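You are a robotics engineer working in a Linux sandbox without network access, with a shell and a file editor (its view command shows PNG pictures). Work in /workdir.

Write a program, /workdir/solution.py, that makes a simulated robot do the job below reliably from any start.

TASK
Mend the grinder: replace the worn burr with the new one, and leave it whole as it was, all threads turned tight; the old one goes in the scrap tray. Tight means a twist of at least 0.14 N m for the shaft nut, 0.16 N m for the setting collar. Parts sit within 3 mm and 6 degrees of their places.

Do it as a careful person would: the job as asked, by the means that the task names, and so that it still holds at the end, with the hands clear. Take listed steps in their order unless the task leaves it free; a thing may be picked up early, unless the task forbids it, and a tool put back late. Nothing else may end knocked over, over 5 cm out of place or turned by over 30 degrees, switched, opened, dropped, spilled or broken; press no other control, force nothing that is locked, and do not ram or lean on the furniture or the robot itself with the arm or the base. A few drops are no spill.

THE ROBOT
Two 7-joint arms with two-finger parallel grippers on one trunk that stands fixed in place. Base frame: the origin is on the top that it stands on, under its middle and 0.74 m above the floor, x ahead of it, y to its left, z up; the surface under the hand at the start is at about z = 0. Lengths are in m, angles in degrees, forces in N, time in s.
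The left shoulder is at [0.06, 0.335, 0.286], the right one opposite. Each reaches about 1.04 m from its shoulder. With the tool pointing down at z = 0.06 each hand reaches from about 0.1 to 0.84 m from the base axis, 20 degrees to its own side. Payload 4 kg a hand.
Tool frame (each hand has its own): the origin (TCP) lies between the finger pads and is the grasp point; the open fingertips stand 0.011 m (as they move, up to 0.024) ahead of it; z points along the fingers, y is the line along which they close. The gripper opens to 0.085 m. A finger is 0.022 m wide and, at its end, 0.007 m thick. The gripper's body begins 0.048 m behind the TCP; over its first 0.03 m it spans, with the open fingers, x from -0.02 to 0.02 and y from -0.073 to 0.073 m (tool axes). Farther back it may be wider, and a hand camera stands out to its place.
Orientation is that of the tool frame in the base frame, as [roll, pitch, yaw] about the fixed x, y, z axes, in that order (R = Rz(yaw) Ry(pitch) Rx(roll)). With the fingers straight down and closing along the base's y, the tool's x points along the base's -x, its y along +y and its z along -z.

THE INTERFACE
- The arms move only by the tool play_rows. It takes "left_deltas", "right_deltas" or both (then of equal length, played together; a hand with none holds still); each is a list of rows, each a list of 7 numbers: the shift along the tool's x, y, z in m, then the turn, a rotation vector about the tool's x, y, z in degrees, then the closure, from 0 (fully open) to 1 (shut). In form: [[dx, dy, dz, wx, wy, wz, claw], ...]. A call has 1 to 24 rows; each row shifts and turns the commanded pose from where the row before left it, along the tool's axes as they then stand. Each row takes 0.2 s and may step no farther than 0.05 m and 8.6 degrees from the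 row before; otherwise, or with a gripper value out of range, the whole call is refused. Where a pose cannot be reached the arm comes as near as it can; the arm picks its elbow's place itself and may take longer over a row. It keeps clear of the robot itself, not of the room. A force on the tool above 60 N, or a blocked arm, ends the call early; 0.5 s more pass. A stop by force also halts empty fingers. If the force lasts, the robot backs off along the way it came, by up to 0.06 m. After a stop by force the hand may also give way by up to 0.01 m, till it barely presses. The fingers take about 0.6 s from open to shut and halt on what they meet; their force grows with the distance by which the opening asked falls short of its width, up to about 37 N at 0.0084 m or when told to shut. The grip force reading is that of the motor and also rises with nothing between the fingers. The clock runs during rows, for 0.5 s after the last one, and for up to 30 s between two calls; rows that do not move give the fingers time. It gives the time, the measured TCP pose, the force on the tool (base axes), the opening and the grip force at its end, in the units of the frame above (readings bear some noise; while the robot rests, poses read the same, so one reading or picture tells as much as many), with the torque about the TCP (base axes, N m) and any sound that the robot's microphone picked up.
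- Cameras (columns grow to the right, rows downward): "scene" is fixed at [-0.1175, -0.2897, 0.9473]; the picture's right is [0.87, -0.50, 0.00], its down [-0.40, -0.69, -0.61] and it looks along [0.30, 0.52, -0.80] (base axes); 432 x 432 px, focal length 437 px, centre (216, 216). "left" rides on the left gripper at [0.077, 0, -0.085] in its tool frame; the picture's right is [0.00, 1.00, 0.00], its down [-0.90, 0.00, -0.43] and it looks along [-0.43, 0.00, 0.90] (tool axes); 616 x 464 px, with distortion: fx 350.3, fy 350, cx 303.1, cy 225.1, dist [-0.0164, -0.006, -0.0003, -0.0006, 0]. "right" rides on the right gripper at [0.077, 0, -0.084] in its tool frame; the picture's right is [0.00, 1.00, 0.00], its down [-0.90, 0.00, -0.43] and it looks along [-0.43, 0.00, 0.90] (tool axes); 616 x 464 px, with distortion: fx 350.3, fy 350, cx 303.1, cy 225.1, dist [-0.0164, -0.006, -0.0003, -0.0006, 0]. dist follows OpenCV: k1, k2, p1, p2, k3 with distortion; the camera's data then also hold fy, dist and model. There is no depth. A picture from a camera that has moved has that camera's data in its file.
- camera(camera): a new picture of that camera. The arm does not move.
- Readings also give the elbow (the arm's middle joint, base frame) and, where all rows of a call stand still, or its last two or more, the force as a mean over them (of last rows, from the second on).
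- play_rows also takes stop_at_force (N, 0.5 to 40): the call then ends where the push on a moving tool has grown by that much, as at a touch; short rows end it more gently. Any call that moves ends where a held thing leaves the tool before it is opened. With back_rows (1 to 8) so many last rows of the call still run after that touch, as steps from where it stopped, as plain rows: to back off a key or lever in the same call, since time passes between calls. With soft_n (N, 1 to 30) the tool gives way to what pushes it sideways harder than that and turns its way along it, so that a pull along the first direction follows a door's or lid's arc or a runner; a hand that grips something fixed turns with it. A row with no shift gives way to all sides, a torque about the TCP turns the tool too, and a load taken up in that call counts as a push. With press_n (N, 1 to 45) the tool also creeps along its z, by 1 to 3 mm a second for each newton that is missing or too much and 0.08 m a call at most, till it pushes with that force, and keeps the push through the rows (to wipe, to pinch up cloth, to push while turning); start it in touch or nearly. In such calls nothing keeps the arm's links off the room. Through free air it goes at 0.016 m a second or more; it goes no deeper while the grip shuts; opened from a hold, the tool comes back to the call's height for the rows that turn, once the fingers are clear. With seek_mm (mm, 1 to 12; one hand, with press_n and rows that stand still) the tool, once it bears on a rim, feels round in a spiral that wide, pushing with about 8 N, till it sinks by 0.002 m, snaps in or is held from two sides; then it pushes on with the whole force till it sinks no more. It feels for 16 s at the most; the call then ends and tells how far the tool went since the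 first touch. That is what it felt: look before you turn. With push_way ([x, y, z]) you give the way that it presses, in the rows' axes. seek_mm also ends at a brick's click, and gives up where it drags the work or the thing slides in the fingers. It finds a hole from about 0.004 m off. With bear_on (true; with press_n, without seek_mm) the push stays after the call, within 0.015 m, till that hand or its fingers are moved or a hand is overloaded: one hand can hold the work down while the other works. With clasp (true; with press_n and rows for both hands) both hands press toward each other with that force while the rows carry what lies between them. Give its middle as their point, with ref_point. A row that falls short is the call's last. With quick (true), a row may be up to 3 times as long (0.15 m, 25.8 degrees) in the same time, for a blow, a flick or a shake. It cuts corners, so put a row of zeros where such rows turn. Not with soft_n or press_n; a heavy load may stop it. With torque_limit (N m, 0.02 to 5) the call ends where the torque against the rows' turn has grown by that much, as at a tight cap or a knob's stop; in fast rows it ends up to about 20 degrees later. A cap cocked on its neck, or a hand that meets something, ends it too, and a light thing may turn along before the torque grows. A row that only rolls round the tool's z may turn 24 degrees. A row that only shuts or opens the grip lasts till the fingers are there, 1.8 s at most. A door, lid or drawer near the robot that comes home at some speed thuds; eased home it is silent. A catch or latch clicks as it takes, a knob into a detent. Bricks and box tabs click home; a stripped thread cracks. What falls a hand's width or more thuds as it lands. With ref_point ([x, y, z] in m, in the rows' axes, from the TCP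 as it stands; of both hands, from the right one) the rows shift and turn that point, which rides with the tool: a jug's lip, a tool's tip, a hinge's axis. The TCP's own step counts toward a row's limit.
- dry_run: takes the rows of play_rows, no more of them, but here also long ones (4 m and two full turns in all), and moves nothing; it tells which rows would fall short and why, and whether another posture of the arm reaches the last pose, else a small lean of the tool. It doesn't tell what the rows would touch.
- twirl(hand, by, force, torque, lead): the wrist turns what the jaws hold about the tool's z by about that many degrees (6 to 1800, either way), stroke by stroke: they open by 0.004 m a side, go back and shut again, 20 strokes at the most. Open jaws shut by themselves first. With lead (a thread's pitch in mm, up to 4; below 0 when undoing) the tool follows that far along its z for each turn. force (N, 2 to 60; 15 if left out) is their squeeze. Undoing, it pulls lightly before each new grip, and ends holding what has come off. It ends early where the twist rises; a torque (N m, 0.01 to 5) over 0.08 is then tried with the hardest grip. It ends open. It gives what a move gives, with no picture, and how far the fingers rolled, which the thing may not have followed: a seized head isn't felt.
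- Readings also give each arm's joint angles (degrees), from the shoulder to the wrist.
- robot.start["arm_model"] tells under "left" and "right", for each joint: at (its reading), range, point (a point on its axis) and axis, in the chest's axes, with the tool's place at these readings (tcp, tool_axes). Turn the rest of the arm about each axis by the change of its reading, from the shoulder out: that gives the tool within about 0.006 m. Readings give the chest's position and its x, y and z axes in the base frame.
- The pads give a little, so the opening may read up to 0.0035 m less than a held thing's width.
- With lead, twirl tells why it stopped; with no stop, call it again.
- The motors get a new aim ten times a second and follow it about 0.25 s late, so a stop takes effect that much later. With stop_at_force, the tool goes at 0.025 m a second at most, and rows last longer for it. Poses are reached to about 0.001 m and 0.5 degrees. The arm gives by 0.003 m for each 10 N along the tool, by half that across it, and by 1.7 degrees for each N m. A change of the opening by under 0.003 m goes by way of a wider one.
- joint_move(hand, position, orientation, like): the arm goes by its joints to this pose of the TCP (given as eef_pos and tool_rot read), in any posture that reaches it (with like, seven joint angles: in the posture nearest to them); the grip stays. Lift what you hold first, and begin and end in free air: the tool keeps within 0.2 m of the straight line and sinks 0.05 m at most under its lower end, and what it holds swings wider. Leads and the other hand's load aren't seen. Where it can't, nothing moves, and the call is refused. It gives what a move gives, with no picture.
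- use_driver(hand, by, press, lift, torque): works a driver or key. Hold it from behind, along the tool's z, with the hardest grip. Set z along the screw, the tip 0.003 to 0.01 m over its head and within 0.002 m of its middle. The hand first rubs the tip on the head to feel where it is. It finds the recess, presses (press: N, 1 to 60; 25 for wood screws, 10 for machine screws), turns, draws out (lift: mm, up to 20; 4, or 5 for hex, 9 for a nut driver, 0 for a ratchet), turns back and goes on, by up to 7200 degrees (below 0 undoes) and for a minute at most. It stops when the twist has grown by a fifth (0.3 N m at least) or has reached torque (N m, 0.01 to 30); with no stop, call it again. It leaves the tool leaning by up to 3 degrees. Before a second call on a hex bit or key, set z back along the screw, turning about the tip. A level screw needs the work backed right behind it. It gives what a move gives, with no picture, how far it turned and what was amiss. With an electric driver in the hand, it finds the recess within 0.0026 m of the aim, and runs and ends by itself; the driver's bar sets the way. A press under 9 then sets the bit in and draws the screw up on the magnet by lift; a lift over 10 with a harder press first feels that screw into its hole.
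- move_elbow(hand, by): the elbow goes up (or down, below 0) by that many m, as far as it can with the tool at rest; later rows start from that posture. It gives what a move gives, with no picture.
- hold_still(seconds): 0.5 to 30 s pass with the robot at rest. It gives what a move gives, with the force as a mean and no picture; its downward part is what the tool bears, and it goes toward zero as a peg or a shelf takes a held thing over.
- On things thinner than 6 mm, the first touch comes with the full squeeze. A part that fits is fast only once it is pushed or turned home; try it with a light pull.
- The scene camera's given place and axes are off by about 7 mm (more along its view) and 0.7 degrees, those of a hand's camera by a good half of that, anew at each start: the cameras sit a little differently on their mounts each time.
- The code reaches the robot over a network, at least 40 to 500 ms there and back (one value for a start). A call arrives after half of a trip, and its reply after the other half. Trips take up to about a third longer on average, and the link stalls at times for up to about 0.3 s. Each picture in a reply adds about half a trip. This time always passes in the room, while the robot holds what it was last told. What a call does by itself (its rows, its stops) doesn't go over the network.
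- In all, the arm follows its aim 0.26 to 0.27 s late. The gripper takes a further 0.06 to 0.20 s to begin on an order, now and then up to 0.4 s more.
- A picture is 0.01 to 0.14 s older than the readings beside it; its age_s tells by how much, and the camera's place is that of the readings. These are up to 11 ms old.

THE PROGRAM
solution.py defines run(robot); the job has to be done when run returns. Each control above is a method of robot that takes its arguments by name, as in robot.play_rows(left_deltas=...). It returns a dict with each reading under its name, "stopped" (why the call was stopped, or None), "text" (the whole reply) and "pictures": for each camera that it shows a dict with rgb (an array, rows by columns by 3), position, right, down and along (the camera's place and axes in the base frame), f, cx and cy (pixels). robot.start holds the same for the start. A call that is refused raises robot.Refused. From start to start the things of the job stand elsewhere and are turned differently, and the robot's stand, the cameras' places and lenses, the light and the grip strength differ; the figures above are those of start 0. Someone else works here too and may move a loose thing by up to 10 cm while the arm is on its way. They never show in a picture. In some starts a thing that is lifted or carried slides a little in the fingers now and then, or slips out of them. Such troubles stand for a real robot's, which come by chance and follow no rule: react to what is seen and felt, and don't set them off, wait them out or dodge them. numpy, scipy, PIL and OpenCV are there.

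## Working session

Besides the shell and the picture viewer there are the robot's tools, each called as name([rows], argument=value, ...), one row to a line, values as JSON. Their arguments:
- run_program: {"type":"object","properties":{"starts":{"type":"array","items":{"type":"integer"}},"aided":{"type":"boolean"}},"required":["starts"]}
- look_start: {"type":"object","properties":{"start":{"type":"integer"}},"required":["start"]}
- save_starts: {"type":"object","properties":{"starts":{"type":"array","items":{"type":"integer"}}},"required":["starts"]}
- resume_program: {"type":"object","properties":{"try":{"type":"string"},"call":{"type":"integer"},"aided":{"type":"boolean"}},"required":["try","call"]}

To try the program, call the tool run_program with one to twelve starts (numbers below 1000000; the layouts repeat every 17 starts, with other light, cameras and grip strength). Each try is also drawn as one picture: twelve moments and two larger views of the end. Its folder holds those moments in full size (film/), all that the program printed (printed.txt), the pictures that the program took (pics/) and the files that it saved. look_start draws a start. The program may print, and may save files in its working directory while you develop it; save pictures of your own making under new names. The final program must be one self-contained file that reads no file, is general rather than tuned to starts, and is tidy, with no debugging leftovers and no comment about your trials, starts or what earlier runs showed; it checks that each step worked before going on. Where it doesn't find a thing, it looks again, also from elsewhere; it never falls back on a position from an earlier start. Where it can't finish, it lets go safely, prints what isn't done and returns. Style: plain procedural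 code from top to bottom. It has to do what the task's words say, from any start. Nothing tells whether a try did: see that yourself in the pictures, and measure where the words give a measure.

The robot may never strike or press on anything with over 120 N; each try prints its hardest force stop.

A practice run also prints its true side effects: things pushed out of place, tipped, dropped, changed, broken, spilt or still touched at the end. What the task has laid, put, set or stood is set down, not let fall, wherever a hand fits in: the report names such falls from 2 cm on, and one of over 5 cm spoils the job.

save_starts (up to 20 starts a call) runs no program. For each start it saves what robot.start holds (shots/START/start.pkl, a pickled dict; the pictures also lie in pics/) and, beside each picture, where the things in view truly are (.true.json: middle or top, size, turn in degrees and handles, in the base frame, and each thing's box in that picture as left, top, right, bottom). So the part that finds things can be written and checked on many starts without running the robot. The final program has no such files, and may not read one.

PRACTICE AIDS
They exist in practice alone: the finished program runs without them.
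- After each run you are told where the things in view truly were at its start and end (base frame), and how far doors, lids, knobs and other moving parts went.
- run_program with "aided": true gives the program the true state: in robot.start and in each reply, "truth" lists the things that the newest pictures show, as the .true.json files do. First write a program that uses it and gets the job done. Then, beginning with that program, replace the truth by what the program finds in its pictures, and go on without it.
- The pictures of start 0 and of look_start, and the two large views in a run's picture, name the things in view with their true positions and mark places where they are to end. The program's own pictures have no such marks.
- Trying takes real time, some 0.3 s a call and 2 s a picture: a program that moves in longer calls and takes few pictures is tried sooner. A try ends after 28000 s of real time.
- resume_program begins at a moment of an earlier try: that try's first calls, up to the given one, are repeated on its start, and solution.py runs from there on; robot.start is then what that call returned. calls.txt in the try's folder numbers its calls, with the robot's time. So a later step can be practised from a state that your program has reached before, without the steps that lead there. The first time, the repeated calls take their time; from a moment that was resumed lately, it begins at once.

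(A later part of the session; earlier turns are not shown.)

run_program(starts=[412,413,414,415,416,417,418,419,420,421,422,423], aided=true)

```text
start 412: the program ran to its end; ended at 742 s after 377 calls; force stops 0; side effects: gr ring is still touched; picture: runs/037_start412/film.png
truly, at the start (base frame, m): new burr middle [0.113, 0.025, 0.013], turned -100.0 degrees; bean throat middle [0.064, 0.13, 0.137], turned -90.0 degrees; shaft nut middle [0.064, 0.13, 0.136], turned -90.0 degrees; setting collar middle [0.064, 0.13, 0.112], turned -90.0 degrees; scrap top [0.21, -0.096, 0.004], turned -98.0 degrees; grinder leaflet middle [0.33, 0.249, 0.133], turned -86.0 degrees; scrap tray middle [0.21, -0.096, 0.014], turned -98.0 degrees
truly, at the end (base frame, m): new burr middle [0.113, 0.025, 0.013], turned -100.0 degrees; feed worm middle [0.064, 0.13, 0.124], turned -90.0 degrees; bean throat middle [0.175, 0.099, 0.015], turned -90.0 degrees; shaft nut middle [0.064, 0.13, 0.136], turned -90.0 degrees; setting collar middle [0.273, -0.273, 0.018], turned -30.0 degrees; worn burr middle [0.064, 0.13, 0.105], turned -90.0 degrees; scrap top [0.21, -0.096, 0.004], turned -98.0 degrees; scrap tray middle [0.21, -0.096, 0.014], turned -98.0 degrees
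stopped: the grinding ring is nowhere to be seen

start 413: the program ran to its end; ended at 814 s after 443 calls; force stops 0; side effects: none; picture: runs/037_start413/film.png
truly, at the start (base frame, m): new burr middle [0.154, 0.078, 0.013], turned -98.0 degrees; bean throat middle [0.114, 0.18, 0.137], turned -90.0 degrees; shaft nut middle [0.114, 0.18, 0.136], turned -90.0 degrees; setting collar middle [0.114, 0.18, 0.112], turned -90.0 degrees; scrap top [0.194, -0.092, 0.004], turned -103.0 degrees; grinder leaflet middle [0.326, 0.255, 0.133], turned -83.0 degrees; scrap tray middle [0.194, -0.092, 0.014], turned -103.0 degrees
truly, at the end (base frame, m): new burr middle [0.153, 0.077, 0.013], turned -98.0 degrees; feed worm middle [0.114, 0.18, 0.124], turned -90.0 degrees; grinding ring middle [0.114, 0.18, 0.106], turned -90.0 degrees; bean throat middle [0.35, -0.075, 0.015], turned -90.0 degrees; shaft nut middle [0.114, 0.18, 0.136], turned -90.0 degrees; setting collar middle [0.188, 0.075, 0.03], turned -102.0 degrees; scrap top [0.194, -0.092, 0.004], turned -103.0 degrees; scrap tray middle [0.194, -0.092, 0.014], turned -103.0 degrees
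stopped: the setting collar is nowhere to be seen

start 414: the program ran to its end; ended at 1807 s after 816 calls; force stops 0; side effects: none; picture: runs/037_start414/film.png
truly, at the start (base frame, m): feed worm middle [0.164, 0.23, 0.124], turned -90.0 degrees; bean throat middle [0.164, 0.23, 0.137], turned -90.0 degrees; shaft nut middle [0.164, 0.23, 0.136], turned -90.0 degrees; setting collar middle [0.164, 0.23, 0.112], turned -90.0 degrees; grinder leaflet middle [0.338, 0.264, 0.133], turned -86.0 degrees; scrap tray middle [0.159, -0.108, 0.014], turned -102.0 degrees
truly, at the end (base frame, m): new burr middle [0.164, 0.23, 0.105], turned -107.0 degrees; feed worm middle [0.164, 0.23, 0.124], turned 72.0 degrees; grinding ring middle [0.164, 0.23, 0.106], turned -94.0 degrees; bean throat middle [0.164, 0.23, 0.137], turned -45.0 degrees; shaft nut middle [0.164, 0.23, 0.136], turned -38.0 degrees; setting collar middle [0.164, 0.23, 0.112], turned -8.0 degrees; grinder leaflet middle [0.338, 0.264, 0.133], turned -86.0 degrees
the grinder is mended

start 415: the program ran to its end; ended at 441 s after 319 calls; force stops 0; side effects: none; picture: runs/037_start415/film.png
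truly, at the start (base frame, m): new burr middle [0.073, -0.071, 0.013], turned -88.0 degrees; bean throat middle [0.064, 0.13, 0.137], turned -90.0 degrees; setting collar middle [0.064, 0.13, 0.112], turned -90.0 degrees; grinder leaflet middle [0.237, 0.134, 0.133], turned -88.0 degrees; scrap tray middle [0.176, -0.193, 0.014], turned -77.0 degrees
truly, at the end (base frame, m): new burr middle [0.073, -0.071, 0.013], turned -88.0 degrees; feed worm middle [0.064, 0.13, 0.124], turned -90.0 degrees; grinding ring middle [0.064, 0.13, 0.106], turned -90.0 degrees; bean throat middle [0.301, -0.151, 0.015], turned 32.0 degrees; shaft nut middle [0.064, 0.13, 0.136], turned -90.0 degrees; setting collar middle [0.234, -0.381, 0.029], turned -159.0 degrees; scrap top [0.177, -0.197, 0.004], turned -76.0 degrees; scrap tray middle [0.177, -0.197, 0.014], turned -76.0 degrees
stopped: no room to stand the setting collar

start 416: the program ran to its end; ended at 346 s after 203 calls; force stops 0; side effects: none; picture: runs/037_start416/film.png
truly, at the start (base frame, m): new burr middle [0.024, 0.129, 0.013], turned -97.0 degrees; bean throat middle [0.064, 0.23, 0.137], turned -90.0 degrees; shaft nut middle [0.064, 0.23, 0.136], turned -90.0 degrees; setting collar middle [0.064, 0.23, 0.112], turned -90.0 degrees; scrap top [0.17, -0.079, 0.004], turned -114.0 degrees; grinder leaflet middle [0.283, 0.288, 0.133], turned -106.0 degrees; scrap tray middle [0.17, -0.079, 0.014], turned -114.0 degrees
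truly, at the end (base frame, m): new burr middle [0.024, 0.129, 0.013], turned -97.0 degrees; feed worm middle [0.064, 0.23, 0.124], turned -90.0 degrees; grinding ring middle [0.064, 0.23, 0.106], turned -90.0 degrees; bean throat middle [0.153, 0.301, 0.015], turned 6.0 degrees; shaft nut middle [0.064, 0.23, 0.136], turned -90.0 degrees; setting collar middle [0.064, 0.23, 0.112], turned -90.0 degrees; worn burr middle [0.064, 0.23, 0.105], turned -90.0 degrees; scrap top [0.17, -0.079, 0.004], turned -114.0 degrees; grinder leaflet middle [0.283, 0.288, 0.133], turned -106.0 degrees; scrap tray middle [0.17, -0.079, 0.014], turned -114.0 degrees
stopped: no clear way for the hand

start 417: the program ran to its end; ended at 1654 s after 505 calls; force stops 0; side effects: none; picture: runs/037_start417/film.png
truly, at the start (base frame, m): new burr middle [0.171, 0.15, 0.013], turned -96.0 degrees; bean throat middle [0.164, 0.23, 0.137], turned -90.0 degrees; shaft nut middle [0.164, 0.23, 0.136], turned -90.0 degrees; setting collar middle [0.164, 0.23, 0.112], turned -90.0 degrees; scrap top [0.155, -0.058, 0.004], turned -76.0 degrees; grinder leaflet middle [0.415, 0.238, 0.133], turned -97.0 degrees; scrap tray middle [0.155, -0.058, 0.014], turned -76.0 degrees
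truly, at the end (base frame, m): new burr middle [0.171, 0.15, 0.013], turned -96.0 degrees; feed worm middle [0.164, 0.23, 0.124], turned -90.0 degrees; grinding ring middle [0.164, 0.23, 0.106], turned -90.0 degrees; bean throat middle [0.34, 0.027, 0.017], turned 23.0 degrees; shaft nut middle [0.164, 0.23, 0.136], turned -90.0 degrees; setting collar middle [0.164, 0.23, 0.112], turned -90.0 degrees; scrap top [0.155, -0.058, 0.004], turned -76.0 degrees; scrap tray middle [0.155, -0.058, 0.014], turned -76.0 degrees
stopped: the bean throat is nowhere to be seen

start 418: the program ran to its end; ended at 1742 s after 934 calls; force stops 0; side effects: none; picture: runs/037_start418/film.png
truly, at the start (base frame, m): new burr middle [0.174, 0.152, 0.013], turned -56.0 degrees; bean throat middle [0.164, 0.23, 0.137], turned -90.0 degrees; shaft nut middle [0.164, 0.23, 0.136], turned -90.0 degrees; setting collar middle [0.164, 0.23, 0.112], turned -90.0 degrees; scrap top [0.187, -0.065, 0.004], turned -66.0 degrees; grinder leaflet middle [0.326, 0.258, 0.133], turned -86.0 degrees; scrap tray middle [0.187, -0.065, 0.014], turned -66.0 degrees
truly, at the end (base frame, m): new burr middle [0.164, 0.23, 0.105], turned 3.0 degrees; feed worm middle [0.164, 0.23, 0.124], turned 64.0 degrees; grinding ring middle [0.214, 0.001, 0.026], turned 126.0 degrees; bean throat middle [0.349, -0.049, 0.015], turned 52.0 degrees; shaft nut middle [0.164, 0.23, 0.136], turned -44.0 degrees; setting collar middle [0.176, 0.075, 0.018], turned -141.0 degrees; worn burr middle [0.187, -0.095, 0.017], turned -50.0 degrees; scrap top [0.186, -0.095, 0.004], turned -63.0 degrees; scrap tray middle [0.186, -0.095, 0.014], turned -63.0 degrees
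stopped: the grinding ring is nowhere to be seen

start 419: the program ran to its end; ended at 1922 s after 970 calls; force stops 0; side effects: none; picture: runs/037_start419/film.png
truly, at the start (base frame, m): bean throat middle [0.164, 0.23, 0.137], turned -90.0 degrees; setting collar middle [0.164, 0.23, 0.112], turned -90.0 degrees; scrap top [0.159, -0.092, 0.004], turned -83.0 degrees; grinder leaflet middle [0.397, 0.356, 0.133], turned -102.0 degrees
truly, at the end (base frame, m): new burr middle [0.164, 0.23, 0.105], turned -66.0 degrees; feed worm middle [0.164, 0.23, 0.124], turned -69.0 degrees; grinding ring middle [0.164, 0.23, 0.106], turned 177.0 degrees; bean throat middle [0.163, 0.23, 0.137], turned 113.0 degrees; shaft nut middle [0.164, 0.23, 0.136], turned 160.0 degrees; setting collar middle [0.164, 0.23, 0.112], turned -69.0 degrees; worn burr middle [0.16, -0.09, 0.017], turned -16.0 degrees; scrap top [0.159, -0.092, 0.004], turned -83.0 degrees; grinder leaflet middle [0.398, 0.356, 0.133], turned -102.0 degrees; scrap tray middle [0.159, -0.092, 0.014], turned -83.0 degrees
the grinder is mended

start 420: the program ran to its end; ended at 1676 s after 896 calls; force stops 0; side effects: none; picture: runs/037_start420/film.png
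truly, at the start (base frame, m): new burr middle [0.047, 0.14, 0.013], turned -100.0 degrees; bean throat middle [0.164, 0.23, 0.137], turned -90.0 degrees; shaft nut middle [0.164, 0.23, 0.136], turned -90.0 degrees; setting collar middle [0.164, 0.23, 0.112], turned -90.0 degrees; scrap top [0.172, -0.121, 0.004], turned -99.0 degrees; grinder leaflet middle [0.406, 0.255, 0.133], turned -101.0 degrees; scrap tray middle [0.172, -0.121, 0.014], turned -99.0 degrees
truly, at the end (base frame, m): new burr middle [0.164, 0.23, 0.105], turned -85.0 degrees; feed worm middle [0.165, 0.23, 0.124], turned -6.0 degrees; grinding ring middle [0.164, 0.23, 0.106], turned 27.0 degrees; bean throat middle [0.164, 0.23, 0.137], turned 66.0 degrees; shaft nut middle [0.164, 0.23, 0.136], turned -85.0 degrees; setting collar middle [0.164, 0.23, 0.112], turned -128.0 degrees; worn burr middle [0.173, -0.119, 0.017], turned -82.0 degrees; scrap top [0.172, -0.121, 0.004], turned -99.0 degrees; grinder leaflet middle [0.406, 0.255, 0.133], turned -101.0 degrees; scrap tray middle [0.172, -0.121, 0.014], turned -99.0 degrees
the grinder is mended

start 421: the program ran to its end; ended at 662 s after 690 calls; force stops 0; side effects: none; picture: runs/037_start421/film.png
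truly, at the start (base frame, m): new burr middle [0.12, 0.075, 0.013], turned -72.0 degrees; bean throat middle [0.114, 0.23, 0.137], turned -90.0 degrees; shaft nut middle [0.114, 0.23, 0.136], turned -90.0 degrees; setting collar middle [0.114, 0.23, 0.112], turned -90.0 degrees; scrap top [0.198, -0.063, 0.004], turned -61.0 degrees; grinder leaflet middle [0.358, 0.33, 0.133], turned -94.0 degrees; scrap tray middle [0.198, -0.063, 0.014], turned -61.0 degrees
truly, at the end (base frame, m): new burr middle [0.12, 0.075, 0.013], turned -72.0 degrees; feed worm middle [0.114, 0.23, 0.124], turned -90.0 degrees; grinding ring middle [0.201, 0.071, 0.014], turned -140.0 degrees; bean throat middle [0.326, 0.025, 0.015], turned -90.0 degrees; shaft nut middle [0.313, -0.238, 0.01], turned -60.0 degrees; setting collar middle [0.375, -0.1, 0.018], turned -22.0 degrees; worn burr middle [0.114, 0.23, 0.105], turned -90.0 degrees; scrap top [0.198, -0.063, 0.004], turned -61.0 degrees; scrap tray middle [0.198, -0.063, 0.014], turned -61.0 degrees
stopped: no room to stand the shaft nut

start 422: the program ran to its end; ended at 1961 s after 1135 calls; force stops 0; side effects: none; picture: runs/037_start422/film.png
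truly, at the start (base frame, m): new burr middle [0.119, 0.033, 0.013], turned -62.0 degrees; bean throat middle [0.164, 0.18, 0.137], turned -90.0 degrees; shaft nut middle [0.164, 0.18, 0.136], turned -90.0 degrees; setting collar middle [0.164, 0.18, 0.112], turned -90.0 degrees; scrap top [0.212, -0.139, 0.004], turned -132.0 degrees; grinder leaflet middle [0.419, 0.223, 0.133], turned -91.0 degrees; scrap tray middle [0.212, -0.139, 0.014], turned -132.0 degrees
truly, at the end (base frame, m): new burr middle [0.121, 0.04, 0.012], turned 157.0 degrees; feed worm middle [0.35, -0.199, 0.006], turned -90.0 degrees; grinding ring middle [0.124, -0.048, 0.014], turned -86.0 degrees; bean throat middle [0.226, 0.049, 0.015], turned 132.0 degrees; setting collar middle [0.4, -0.101, 0.018], turned -143.0 degrees; worn burr middle [0.215, -0.14, 0.017], turned 37.0 degrees; scrap top [0.211, -0.139, 0.004], turned -132.0 degrees; scrap tray middle [0.211, -0.139, 0.014], turned -132.0 degrees
stopped: the new burr is nowhere to be seen

start 423: the program ran to its end; ended at 1460 s after 808 calls; force stops 0; side effects: none; picture: runs/037_start423/film.png
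truly, at the start (base frame, m): new burr middle [0.042, 0.145, 0.013], turned -67.0 degrees; feed worm middle [0.164, 0.23, 0.124], turned -90.0 degrees; grinding ring middle [0.164, 0.23, 0.106], turned -90.0 degrees; bean throat middle [0.164, 0.23, 0.137], turned -90.0 degrees; shaft nut middle [0.164, 0.23, 0.136], turned -90.0 degrees; setting collar middle [0.164, 0.23, 0.112], turned -90.0 degrees; scrap top [0.177, -0.057, 0.004], turned -79.0 degrees; grinder leaflet middle [0.357, 0.322, 0.133], turned -88.0 degrees; scrap tray middle [0.177, -0.057, 0.014], turned -79.0 degrees
truly, at the end (base frame, m): new burr middle [0.164, 0.23, 0.105], turned -17.0 degrees; feed worm middle [0.165, 0.23, 0.124], turned 3.0 degrees; grinding ring middle [0.164, 0.23, 0.106], turned -48.0 degrees; bean throat middle [0.164, 0.23, 0.137], turned -179.0 degrees; shaft nut middle [0.164, 0.23, 0.136], turned -77.0 degrees; setting collar middle [0.164, 0.23, 0.112], turned -29.0 degrees; worn burr middle [0.175, -0.057, 0.017], turned -33.0 degrees; scrap top [0.177, -0.061, 0.004], turned -78.0 degrees; grinder leaflet middle [0.357, 0.322, 0.133], turned -88.0 degrees; scrap tray middle [0.177, -0.061, 0.014], turned -78.0 degrees
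the grinder is mended
```

```bash
cd /workdir && ls && wc -l src/* && ls dev && ls -d tries/* 2>/dev/null | tail -20; cat mk.sh
```

```text
dev
mk.sh
mk_stub.sh
old
pics
runs
shots
solution.py
src
start0
   67 src/a_head.py
  153 src/b_motion.py
  148 src/c_plan.py
  139 src/d1_see.py
  277 src/d2_find.py
  419 src/e_job.py
 1203 total
begin.py
data.py
e1.py
ed.py
env.py
ev.py
inject.py
lib.py
mont.py
offline.py
parts.py
rec.py
state.py
stub.py
survey_test.py
t_drop.py
t_flip.py
t_reach.py
t_short.py
t_twist.py
tail.py
top.py
wrap.py
# usage: sh mk.sh [extra files...]   (no args: clean build)
cd /workdir; cat src/a_head.py src/b_motion.py src/c_plan.py src/d1_see.py src/d2_find.py src/e_job.py "$@" > solution.py && python3 -c "import ast;ast.parse(open('solution.py').read())"; wc -l solution.py; date
```

```bash
cd /workdir && cat src/a_head.py src/b_motion.py
```

```text
"""Replace the worn burr of the grinder with the new one."""
from types import SimpleNamespace

import cv2
import numpy as np
from scipy.ndimage import maximum_filter1d
from scipy.optimize import least_squares
from scipy.spatial import cKDTree
from scipy.spatial.transform import Rotation

# ---------------------------------------------------------------- the things (m, degrees, N, N m)
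# width: where a part is gripped; tip: the fingertips over its foot; seat: its foot's height in the grinder;
# entry: how far over the seat its foot first meets the grinder; profile: radius and height of its rims, from the
# lower bore round the outside to the upper bore; rests: the tilts at which it can lie on the table.
THROAT = SimpleNamespace(
    name="bean throat", width=0.054, radius=0.027, height=0.030, tip=0.015, seat=0.122, entry=0.024, hue="grey",
    profile=[(0.0149, 0), (0.0175, 0), (0.018, 0.008), (0.0242, 0.008), (0.0269, 0.016), (0.0269, 0.0303),
             (0.0242, 0.0303), (0.0146, 0.011)], rests=(0, 60, 90, 180), pitch=0, turns=0)
COLLAR = SimpleNamespace(
    name="setting collar", width=0.059, radius=0.030, height=0.036, tip=0.009, seat=0.094, entry=0.024, hue="red",
    profile=[(0.0266, 0), (0.0295, 0.001), (0.0296, 0.026), (0.0242, 0.0363), (0.0188, 0.036)],
    rests=(0, 90, 180), pitch=0.002, turns=3.0)
RING = SimpleNamespace(
    name="grinding ring", width=0.044, radius=0.022, height=0.028, tip=0.012, seat=0.092, entry=0.030, hue="grey",
    profile=[(0.0167, 0), (0.0218, 0.0005), (0.0216, 0.028), (0.0167, 0.0283)], rests=(0, 90), pitch=0, turns=0)
NUT = SimpleNamespace(
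    name="shaft nut", width=0.020, radius=0.010, height=0.012, tip=0.0017, seat=0.130, entry=0.010, hue="yellow",
    profile=[(0.0037, 0), (0.0098, 0.001), (0.0098, 0.0118), (0.0037, 0.012)], rests=(0, 90), pitch=0.001, turns=4.9)
WORM = SimpleNamespace(
    name="feed worm", width=0.022, radius=0.011, height=0.012, tip=0.0017, seat=0.118, entry=0.027, hue="grey",
    profile=[(0.0044, 0), (0.0105, 0), (0.0103, 0.012), (0.0044, 0.012)], rests=(0, 90), pitch=0, turns=0)
NEW_BURR = SimpleNamespace(
    name="new burr", width=0.018, radius=0.016, height=0.026, tip=0.0174, seat=0.092, entry=0.053, hue="grey",
    profile=[(0.005, 0), (0.0157, 0.0005), (0.0091, 0.0165), (0.0092, 0.026), (0.0041, 0.026)],
    rests=(0, 107, 180), pitch=0, turns=0)
WORN_BURR = SimpleNamespace(**{**vars(NEW_BURR), "name": "worn burr", "hue": "rust"})
GRINDER = SimpleNamespace(height=0.152, hue="yellow", profile=[(0.0268, 0.152), (0.0098, 0.142), (0.0035, 0.142)])
CLEAR = 0.160           # a carried part's foot is over the whole grinder at this height
TIGHT, SNUG = 0.26, 0.15    # the twist that the threads are turned to, and one that even a weak grip bears

TRAY_SIZE = np.array([0.130, 0.100, 0.028])
TRAY_FLOOR = 0.004
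LEAFLET_SIZE = np.array([0.193, 0.420, 0.265])
LEAFLET_RUN = 0.15      # how far its board leans back

LEAN = 10.0             # the hand leans towards its camera, so that it can work beside the other arm's foot
LEANS = (-60.0, 30.0)   # how far it can lean when it stands a part on the mat
GAP = 0.020             # the fingers open this much wider than a part
HOVER = 0.045           # the hand looks at a part from this far over its grip
LOOKOUTS = np.array([[0.27, -0.20, 0.40, 90, 0], [0.26, -0.18, 0.40, 0, 0], [0.24, 0.10, 0.40, 0, 0],
                     [0.22, 0.02, 0.40, -80, 0], [0.26, -0.18, 0.40, -90, 0], [0.10, 0.08, 0.36, -60, 0],
                     [0.14, 0.17, 0.36, 0, 0], [0.12, -0.10, 0.36, -30, 0]])
UP = np.array([0.0, 0.0, 1.0])
CELL = 0.0025           # the chart: points of the table's top, this far apart
CHART = np.moveaxis(np.mgrid[-0.2:0.65:CELL, -0.55:0.65:CELL, 0:1], 0, -1)[:, :, 0]

robot = None
hand = SimpleNamespace()    # the right hand: reading, pose, commanded place and axes, closure, what it holds
room = SimpleNamespace()    # where things are


class Stuck(Exception):
    """A step that can't be done."""


class Lost(Exception):
    """The part has left the fingers."""


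# ---------------------------------------------------------------- moving the right hand
# A pose is [x, y, z, yaw, lean]; the yaw is not wrapped, as it stands for the wrist's winding.
# A part's lie is [x, y, z, heading, tilt] of its foot's middle and its axis.

def turn_of(lie):
    return Rotation.from_euler("yz", np.asarray(lie)[..., [4, 3]], degrees=True).as_matrix()


def axes_of(pose):
    return turn_of(pose) * [1, -1, -1]


def resting(thing, place, heading=0.0, tilt=0.0):
    """The lie of a part that rests at this tilt on the floor, with its middle over that place of it."""
    turn = turn_of([0, 0, 0, heading, tilt])
    lowest = min(z * turn[2, 2] - r * abs(turn[2, 0]) for r, z in thing.profile)
    return np.array([*(place[:2] - turn[:2, 2] * thing.height / 2), place[2] - lowest, heading, tilt])


def middle_of(thing, lie):
    return lie[:3] + turn_of(lie)[:, 2] * thing.height / 2


def measured(side="right"):
    turn = Rotation.from_euler("xyz", hand.reading[side + "_tool_rot"], degrees=True)
    return np.array(hand.reading[side + "_eef_pos"]), turn.as_matrix()


def raised(pose, by):
    return pose + np.array([0, 0, by, 0, 0])


def backed(pose, by):
    """The pose drawn back along the fingers."""
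    return pose - np.array([*axes_of(pose)[:, 2] * by, 0, 0])


def closure(opening):
    return float(np.clip(1 - opening / 0.085, 0, 1))


def tip_ahead(opening):
    """How far the fingertips stand ahead of the TCP: they swing on links as they close."""
    return np.sqrt(0.057 ** 2 - (opening / 2 - 0.0055) ** 2) - 0.0324


def take_measured_pose():
    hand.place, hand.axes = measured()
    _, lean, yaw = Rotation.from_matrix(hand.axes).as_euler("xyz", degrees=True)
    hand.pose = np.array([*hand.place, hand.pose[3] + (yaw - hand.pose[3] + 180) % 360 - 180, lean])


def rows_through(poses, claws):
    rows, place, axes = [], hand.place, hand.axes
    for pose, claw in zip(poses, claws):
        turn = Rotation.from_matrix(axes.T @ axes_of(pose)).as_rotvec(degrees=True)
        rows.append([*(axes.T @ (pose[:3] - place)).tolist(), *turn.tolist(), claw])
        place, axes = pose[:3], axes_of(pose)
    return rows


def play(poses, claws=None, **options):
    """Go through the poses, one a row; returns why the hand was stopped, or None."""
    claws = claws or [hand.claw] * len(poses)
    for first in range(0, len(poses), 24):
        rows = rows_through(poses[first:first + 24], claws[first:])
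        hand.reading = robot.play_rows(right_deltas=rows, **options)
        hand.pose, hand.claw = poses[first + len(rows) - 1], rows[-1][6]
        place, axes = measured()
        if hand.reading["stopped"] or "press_n" in options or np.linalg.norm(place - hand.pose[:3]) > 0.012:
            take_measured_pose()
            return hand.reading["stopped"] or "fell short"
        # The commanded pose creeps from call to call: draw its estimate towards the reading, less the arm's give.
        give = axes @ (axes.T @ hand.reading["right_contact_force"] * [0.00015, 0.00015, 0.0003])
        off = Rotation.from_matrix(axes @ axes_of(hand.pose).T).as_rotvec(degrees=True)
        off -= 1.7 * np.array(hand.reading["right_torque"])
        hand.place = hand.pose[:3] + 0.4 * (place - give - hand.pose[:3])
        hand.axes = Rotation.from_rotvec(0.4 * off, degrees=True).as_matrix() @ axes_of(hand.pose)
    return None


def between(start, ends, step, turn):
    poses = []
    for end in ends:
        change = end - start
        count = int(np.ceil(max(np.linalg.norm(change[:3]) / step, np.linalg.norm(change[3:]) / turn, 0.5)))
        poses += [start + change * (i + 1) / count for i in range(count)]
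        start = end
    return poses


def move(*ends, **options):
    return play(between(hand.pose, ends, 0.025 if hand.part else 0.036, 7.0), **options)


def settle(pose):
    """Go to the pose and correct until the hand is well within a millimetre of it."""
    for _ in range(4):
        stopped = move(pose)
        if stopped or np.linalg.norm(measured()[0] - pose[:3]) < 0.0007:
            return stopped
    return None


def set_opening(opening):
    play([hand.pose], [closure(opening)])


def reachable(ends):
    poses = between(hand.pose, ends, 0.5, 45.0)
    return "fall short" not in robot.dry_run(right_deltas=rows_through(poses, [hand.claw] * len(poses)))["text"]


def dip(thing, lean):
    """How far the fingertips reach under the TCP when they hold the part at this lean."""
    return tip_ahead(thing.width) * np.cos(np.radians(lean)) + 0.011 * abs(np.sin(np.radians(lean)))


def usual_hold(thing, lean=LEAN):
    """How a part sits in the fingers: its foot's middle in the tool's axes, and the lean that keeps it upright."""
    pad, axes = np.array([0, 0, tip_ahead(thing.width) - 0.005]), axes_of([0, 0, 0, 0, lean])
    return pad - axes.T @ UP * (thing.tip + dip(thing, lean) + (axes @ pad)[2]), lean


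def pose_for(hold, lie):
    """The pose at which a part that is held in this way has that lie."""
    angles = [lie[3], lie[4] + hold[1]]
    return np.array([*(lie[:3] - axes_of([0, 0, 0, *angles]) @ hold[0]), *angles])


def stow_left_arm():
    """Swing the left arm out to its own side, where it leaves the grinder free."""
    model = robot.start["arm_model"]["left"]
    angles = [-85.0, 15.0, 0.0, 70.0, 0.0, 95.0, -95.0]
    turn, shift = np.eye(3), np.array(robot.start["chest position"])
    for axis, point, now, angle in zip(model["axis"], model["point"], model["at"], angles):
        joint = Rotation.from_rotvec(np.array(axis) / np.linalg.norm(axis) * (angle - now), degrees=True).as_matrix()
        shift, turn = shift + turn @ (point - joint @ point), turn @ joint
    goal, goal_axes = shift + turn @ model["tcp"], turn @ np.array(model["tool_axes"]).T
    place, axes = measured("left")
    rows = []
    for end in ([min(place[0], 0.33), place[1], 0.45], [0.33, max(place[1], 0.6), 0.45], goal):
        count = int(np.linalg.norm(end - place) / 0.04) + 1
        rows += [[*(axes.T @ (end - place) / count).tolist(), 0, 0, 0, 0]] * count
        place = np.array(end)
    for first in range(0, len(rows), 24):
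        hand.reading = robot.play_rows(left_deltas=rows[first:first + 24])
    orientation = Rotation.from_matrix(goal_axes).as_euler("xyz", degrees=True).tolist()
    hand.reading = robot.joint_move(hand="left", position=goal.tolist(), orientation=orientation, like=angles)
    if np.linalg.norm(measured("left")[0] - goal) > 0.05:
        raise Stuck("the left arm did not get out of the way")
```

```bash
cd /workdir && cat src/c_plan.py src/d1_see.py
```

```text
# ---------------------------------------------------------------- keeping clear of the room

def flat_turn(yaw):
    return Rotation.from_euler("z", yaw, degrees=True).as_matrix()


def grid(*spans):
    return np.stack(np.meshgrid(*spans, indexing="ij"), -1).reshape(-1, len(spans))


def post_points(centre, radius, top):
    polar = grid(np.linspace(0, 2 * np.pi, int(radius * 1200), endpoint=False), np.arange(top, 0, -0.006))
    wall = np.stack([np.cos(polar[:, 0]) * radius, np.sin(polar[:, 0]) * radius, polar[:, 1]], 1)
    lid = wall[wall[:, 2] == top]
    return np.vstack([wall] + [lid * [k, k, 1] for k in (0, 0.25, 0.5, 0.75)]) + [centre[0], centre[1], 0]


def mast_points():
    """The robot's own mast between the arms: its foot, its bracket and its pole, which leans back."""
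    pole = post_points((0, 0), 0.02, 0.75)
    pole[:, 0] -= 0.26 * (pole[:, 2] - 0.1)
    bracket = grid(np.linspace(-0.125, 0.076, 34), np.linspace(-0.028, 0.028, 10), [0.08, 0.09, 0.1])
    return np.vstack([post_points((0, 0), 0.05, 0.06), bracket, pole[pole[:, 2] > 0.1]])


def tray_points(tray):
    box = grid(np.linspace(-0.5, 0.5, 27), np.linspace(-0.5, 0.5, 21), [0.5, 1.0])
    return (box[np.abs(box[:, :2]).max(1) == 0.5] * TRAY_SIZE) @ flat_turn(tray[2]).T + [tray[0], tray[1], 0]


def leaflet_points(leaflet):
    """Its board and its foot plate; leaflet is x, y of the middle of its front edge, and its yaw."""
    unit = grid(np.linspace(0, 1, 36), np.linspace(-0.5, 0.5, 50))[:, [0, 1, 0]]
    shape = np.vstack([unit * [LEAFLET_RUN, *LEAFLET_SIZE[1:]], unit * [*LEAFLET_SIZE[:2], 0] + 0.004 * UP])
    return shape @ flat_turn(leaflet[2]).T + [leaflet[0], leaflet[1], 0]


def obstacles(without=None):
    """Points on all that stands about, but for the given part, or the grinder."""
    points = [mast_points(), post_points((0.06, 0.33), 0.047, 0.33), post_points((0.06, -0.33), 0.047, 0.33)]
    if room.grinder is not None and without != "grinder":
        points += [post_points(room.grinder, 0.055, 0.092), post_points(room.grinder, 0.030, 0.152)]
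    if room.leaflet is not None:
        points.append(leaflet_points(room.leaflet))
    if room.tray is not None:
        points.append(tray_points(room.tray))
    points += [lie[:3] + post_points((0, 0), thing.radius, thing.height) @ turn_of(lie).T
               for name, (thing, lie) in room.loose.items() if name != without]
    return cKDTree(np.vstack(points))


def hand_balls(opening):
    """The hand, its camera and what it holds as balls [x, y, z, radius] in the tool's axes."""
    tip, side = tip_ahead(opening), opening / 2
    half = [[0.006, side + 0.004, tip - 0.005, 0.006], [-0.006, side + 0.004, tip - 0.005, 0.006],
            [0, side + 0.006, tip - 0.02, 0.012], [0, side + 0.010, tip - 0.04, 0.014],
            [0, side + 0.014, tip - 0.06, 0.017], [0, 0.042 + side / 4, -0.062, 0.021],
            [0, 0.02, -0.066, 0.022], [0, 0.04, -0.09, 0.022], [0.055, 0.025, -0.17, 0.025]]
    balls = half + [[x, -y, z, r] for x, y, z, r in half]
    balls += [[0, 0, -0.118, 0.040], [0, 0, -0.16, 0.047], [0, 0, -0.22, 0.047], [0, 0, -0.28, 0.047],
              [0.083, 0, -0.097, 0.033], [0.05, 0, -0.125, 0.025]]
    if hand.part:
        middle = hand.hold[0] + axes_of([0, 0, 0, 0, hand.hold[1]]).T @ UP * hand.part.height / 2
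        balls.append([*middle, hand.part.radius * 1.15])
    return np.array(balls)


def clearance(poses, opening, tree):
    """For each pose, the distance between the hand and the things, the wall or the table."""
    balls = hand_balls(opening)
    centres = balls[:, :3] @ axes_of(poses).transpose(0, 2, 1) + poses[:, None, :3]
    table = np.where(balls[:, 2] < -0.05, centres[..., 2], np.inf)
    distance = np.min([tree.query(centres, distance_upper_bound=0.08)[0], room.wall - centres[..., 0], table], 0)
    return (distance - balls[:, 3]).min(-1)


def within_reach(poses):
    """A quick test that the wrist is neither too near the shoulder nor too far, and not wound to its end."""
    wrists = poses[:, :3] - 0.31 * axes_of(poses)[:, :, 2] - [0.06, -0.335, 0.286]
    spans, headings = np.linalg.norm(wrists, axis=1), np.degrees(np.arctan2(wrists[:, 1], wrists[:, 0]))
    return spans.min() > 0.25 and spans.max() < 0.715 and np.abs(poses[:, 3] - headings).max() < 200


def way_over(corners, tree, shadow):
    """The way through the corners that keeps as low as is clear, after its cost.

    A part is carried close over the table and round the other things rather than over them."""
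    way = np.array([hand.pose, *between(hand.pose, corners, 0.02, 10.0)])
    levels = np.arange(0.045 + np.linalg.norm(hand.hold[0]) if hand.part else 0.11, 0.46, 0.02)
    poses = np.repeat(way[:, None], len(levels), 1)
    poses[..., 2] = levels[::-1]
    gaps = clearance(poses.reshape(-1, 5), hand.reading["right_grip_width"], tree).reshape(len(way), -1)
    gaps = np.minimum.accumulate(gaps, 1).clip(max=0.015)
    heights = maximum_filter1d(levels[(gaps[:, ::-1] > gaps[:, :1] - 0.001).argmax(1)], 3)
    way[:, 2] = heights if hand.part else np.maximum(heights, way[:, 2])
    if gaps[:, 0].min() < min(gaps[0, 0], 0.004) - 0.001 or not within_reach(way):
        return np.inf, None
    way = np.array([hand.pose, *way, corners[-1]])
    tolls = 1 + 50 * np.pad(0.015 - gaps[:, 0], (1, 0))
    if hand.part:
        tolls += 20 * way[1:, 2] + 150 * np.maximum(hand.part.radius + 0.04 - shadow.query(way[1:, :2])[0], 0)
    return np.linalg.norm(np.diff(way[:, :3], axis=0), axis=1) @ tolls, way[1:]


def route_to(goal, then=()):
    """The best way to the goal, straight or round a corner, such that the poses after it can follow; or None."""
    start, tree = hand.pose, obstacles()
    if np.linalg.norm((goal - start)[:2]) < 0.005 and abs(goal[3] - start[3]) < 5:
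        return [goal]
    shadow = cKDTree(np.unique(tree.data[:, :2].round(2), axis=0))
    ways = [way_over([goal], tree, shadow)]
    for corner in grid(np.arange(0.09, 0.45, 0.06), np.arange(-0.27, 0.14, 0.08)):
        before, after = np.linalg.norm(corner - start[:2]), np.linalg.norm(corner - goal[:2])
        if before + after < min(ways[0][0], np.linalg.norm((goal - start)[:2]) + 0.3):
            between_ends = start + (goal - start) * before / (before + after)
            ways.append(way_over([np.array([*corner, *between_ends[2:]]), goal], tree, shadow))
    for cost, way in sorted(ways, key=lambda way: way[0])[:4]:
        if cost < np.inf and reachable([*way[:-2:len(way) // 14 + 2], *way[-2:], *then]):
            return list(way)
    return None


def travel(goal):
    way = route_to(goal)
    if way is None:
        raise Stuck("no clear way for the hand")
    go(*way)


def rate_pose(pose, opening, tree):
    """The cost of working at this pose, come at from above and then along the fingers; infinite where it can't be."""
    hover = backed(pose, HOVER)
    poses = np.array([pose, backed(pose, HOVER / 2), *(raised(hover, by) for by in (0, 0.025, 0.055, 0.095))])
    if not within_reach(poses[:3]):
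        return np.inf
    gap = clearance(poses, opening, tree).min()
    return np.inf if gap < 0.002 else 10 * max(0.02 - gap, 0)


def first_route(choices, most=24):
    """Of (cost, pose, ...) choices, the cheapest that the hand can get to: the choice and the way to over it."""
    for choice in sorted((c for c in choices if c[0] < np.inf), key=lambda c: c[0])[:most]:
        way = route_to(backed(choice[1], HOVER), then=[choice[1]])
        if way:
            return choice, way
    return None, None


# ---------------------------------------------------------------- pictures of the right hand's camera

def view_of(picture):
    """A picture with its camera, its colours as [red over green, blue over green, brightness] and its edges."""
    view = SimpleNamespace(position=np.array(picture["position"]), dist=picture["dist"],
                           axes=np.array([picture["right"], picture["down"], picture["along"]]).T,
                           focal=np.array([picture["f"], picture["fy"]]), centre=np.array([picture["cx"], picture["cy"]]))
    light = np.log(cv2.GaussianBlur(picture["rgb"].astype(np.float32), (0, 0), 0.8) + 8)
    view.colour = np.dstack([light[..., 0] - light[..., 1], light[..., 2] - light[..., 1], light.max(2)])
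    dx, dy = (cv2.Scharr(light, -1, *way) / 32 for way in ((1, 0), (0, 1)))
    strength = (dx * dx + dy * dy).sum(2)
    crest = strength / (cv2.dilate(strength, np.ones((3, 3), np.uint8)) + 1e-9)
    doubled = np.dstack([(dx * dx - dy * dy).sum(2), (2 * dx * dy).sum(2)])
    view.edges = cv2.GaussianBlur(doubled * (crest / (strength + 0.03 ** 2))[..., None], (0, 0), 0.6)
    view.blurred = 2 * cv2.GaussianBlur(view.edges, (0, 0), 1.8)
    return view


def look():
    return view_of(robot.camera(camera="right")["pictures"]["right"])


def camera_of(view, mount=None):
    """The camera's place and axes, corrected by how it really sits on the hand."""
    mount = room.mount if mount is None else mount
    position = view.position + room.shift + view.axes @ mount[:3]
    return position, view.axes @ Rotation.from_rotvec(mount[3:]).as_matrix()


def project(view, points, mount=None):
    position, axes = camera_of(view, mount)
    local = (points - position) @ axes
    flat = local[..., :2] / np.maximum(local[..., 2:], 0.005)
    square = np.minimum((flat ** 2).sum(-1, keepdims=True), 2)
    k1, k2, p1, p2, k3 = view.dist
    scale = 1 + square * (k1 + square * (k2 + square * k3)) + 2 * flat @ [[p2], [p1]]
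    return view.centre + view.focal * (flat * scale + square * [p2, p1])


def sample(image, pixels):
    """The image's values at the pixels; zero outside it."""
    spots = pixels.reshape(-1, 2).astype(np.float32)
    padded = np.resize(spots, (len(spots) // 1024 + 1, 1024, 2))
    values = cv2.remap(image, padded, None, cv2.INTER_LINEAR).reshape(-1, *image.shape[2:])
    return values[:len(spots)].reshape(pixels.shape[:-1] + image.shape[2:])


def faces_of(thing):
    """The faces of a part's profile: the first corner, the run to the next and the outward normal, each as r, z."""
    corners = np.array(thing.profile)
    runs = np.diff(corners, axis=0)
    return list(zip(corners, runs, runs[:, ::-1] * [1, -1] / np.linalg.norm(runs, axis=1, keepdims=True)))


def round_axis(radius, height, angle):
    return np.stack(np.broadcast_arrays(radius * np.cos(angle), radius * np.sin(angle), height), -1)


def outline(thing, eyes):
    """The rims and flanks of a part as curves, and how well their points are seen, for eyes in its own axes."""
    out, up = np.hypot(eyes[:, :1], eyes[:, 1:2]), eyes[:, 2:]
    angles, shares = np.arange(32) * np.pi / 16, np.linspace(0.1, 0.9, 8)
    facing = [(outward * (out * np.cos(angles) - r) + upward * (up - z)) / np.hypot(out, up)
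              for (r, z), _, (outward, upward) in faces_of(thing)]
    curves = [(r, z, angles, np.clip(3 * np.max(facing[max(k - 1, 0):k + 1], 0), 0, 1))
              for k, (r, z) in enumerate(thing.profile)]
    for (r, z), (widening, rise), _ in faces_of(thing):
        if rise > 0.005:
            cosine = np.clip((r + widening * (up - z) / rise) / (out + 1e-9), -1, 1)
            curves += [(r + widening * shares, z + rise * shares, side * np.arccos(cosine),
                        out / np.hypot(out, up) * (np.abs(cosine) < 1)) for side in (-1, 1)]
    brim, level = max(thing.profile)
    for r, z, angle, seen in curves:
        share = (level - z) / (up - z)
        passing = np.hypot(r * np.cos(angle) * (1 - share) + out * share, r * np.sin(angle) * (1 - share))
        hidden = (share > 0) & (passing < 0.95 * brim) & (np.max(z) != thing.profile[-1][1] or up < 0)
        yield round_axis(r, z, angle + np.arctan2(eyes[:, 1:2], eyes[:, :1])), seen * ~hidden


def outline_score(view, thing, lies, blurred=False):
    """How well the picture's edges bear out the part in each of these lies, from 0 to 1."""
    turns, total, count = turn_of(lies), 0, 0
    for curve, seen in outline(thing, ((camera_of(view)[0] - lies[:, None, :3]) @ turns)[:, 0]):
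        pixels = project(view, lies[:, None, :3] + curve @ turns.transpose(0, 2, 1))
        x, y = np.moveaxis(np.gradient(pixels, axis=1), -1, 0)
        edges = sample(view.blurred if blurred else view.edges, pixels)
        agreement = ((y * y - x * x) * edges[..., 0] - 2 * x * y * edges[..., 1]) / (x * x + y * y + 1e-9)
        total, count = total + (agreement * seen).sum(1), count + seen.sum(1)
    return total / np.maximum(count, 1)


def hue_score(view, thing, lies):
    """The share of the part's upturned faces, in each of these lies, on which its own colour is seen."""
    turns, total, count = turn_of(lies), 0, 0
    colour, angles = has_hue(view, thing.hue), np.arange(16) * np.pi / 8
    for corner, run, normal in faces_of(thing):
        upturned = turns[:, 2] @ round_axis(*normal, angles).T > 0.65
        for share in (0.3, 0.7) if upturned.any() else ():
            points = lies[:, None, :3] + round_axis(*corner + share * run, angles) @ turns.transpose(0, 2, 1)
            total, count = total + (sample(colour, project(view, points)) * upturned).sum(1), count + upturned.sum(1)
    return total / np.maximum(count, 1)


def lie_score(view, thing, lies, blurred=False):
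    return outline_score(view, thing, lies, blurred) * np.minimum(0.3 + hue_score(view, thing, lies), 1)


def best_lie(views, thing, guess, spread, penalty=np.zeros(5)):
    """The lie within that spread of the guess that the views bear out best, and its score.

    It tries lies at random, then ever closer about the best ones. The penalty is per unit of change."""
    random, spread = np.random.default_rng(0), np.array(spread)
    fine = np.minimum(spread, [0.002, 0.002, 0.002, 10, 6])
    changes, count = np.zeros((1, 5)), int(np.clip(8 * np.prod(spread[fine > 0] / fine[fine > 0]), 400, 20000))
    for stage, reach in enumerate([spread, fine, fine / 2, fine / 4, fine / 10]):
        changes = np.resize(changes, (count, 5)) + random.uniform(-1, 1, (count, 5)) * reach
        lies = guess + changes.clip(-spread, spread)
        lies[:, :3] = guess[:3] + (lies[:, :3] - guess[:3]) @ flat_turn(guess[3]).T
        lies[:, :3] += (turn_of(guess)[:, 2] - turn_of(lies)[:, :, 2]) * thing.height / 2
        scores = np.mean([lie_score(view, thing, lies, stage == 0) for view in views], 0)
        order = np.argsort(np.abs(changes) @ penalty - scores)
        changes, count = changes[order[:30 // (stage + 1)]], 900 // (stage + 1)
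    return lies[order[0]], scores[order[0]]


def fit_mount():
    """From the sightings of the shaft's end, work out how the camera sits and where the shaft is.

    Returns the worst misfit in pixels."""
    def misfit(unknown):
        top = np.array([*unknown[6:], NUT.seat + NUT.height])
        errors = [(project(view, top, unknown[:6]) - pixel) / 0.5 for view, pixel, _ in room.sightings]
        return np.concatenate([*errors, unknown[:3] / 0.004, unknown[3:6] / np.radians(0.3)])

    best = least_squares(misfit, np.array([*room.mount, *room.grinder]), loss="soft_l1", x_scale=0.001)
    room.mount, room.grinder = best.x[:6], best.x[6:]
    return np.abs(best.fun[:-6]).max() * 0.5
```

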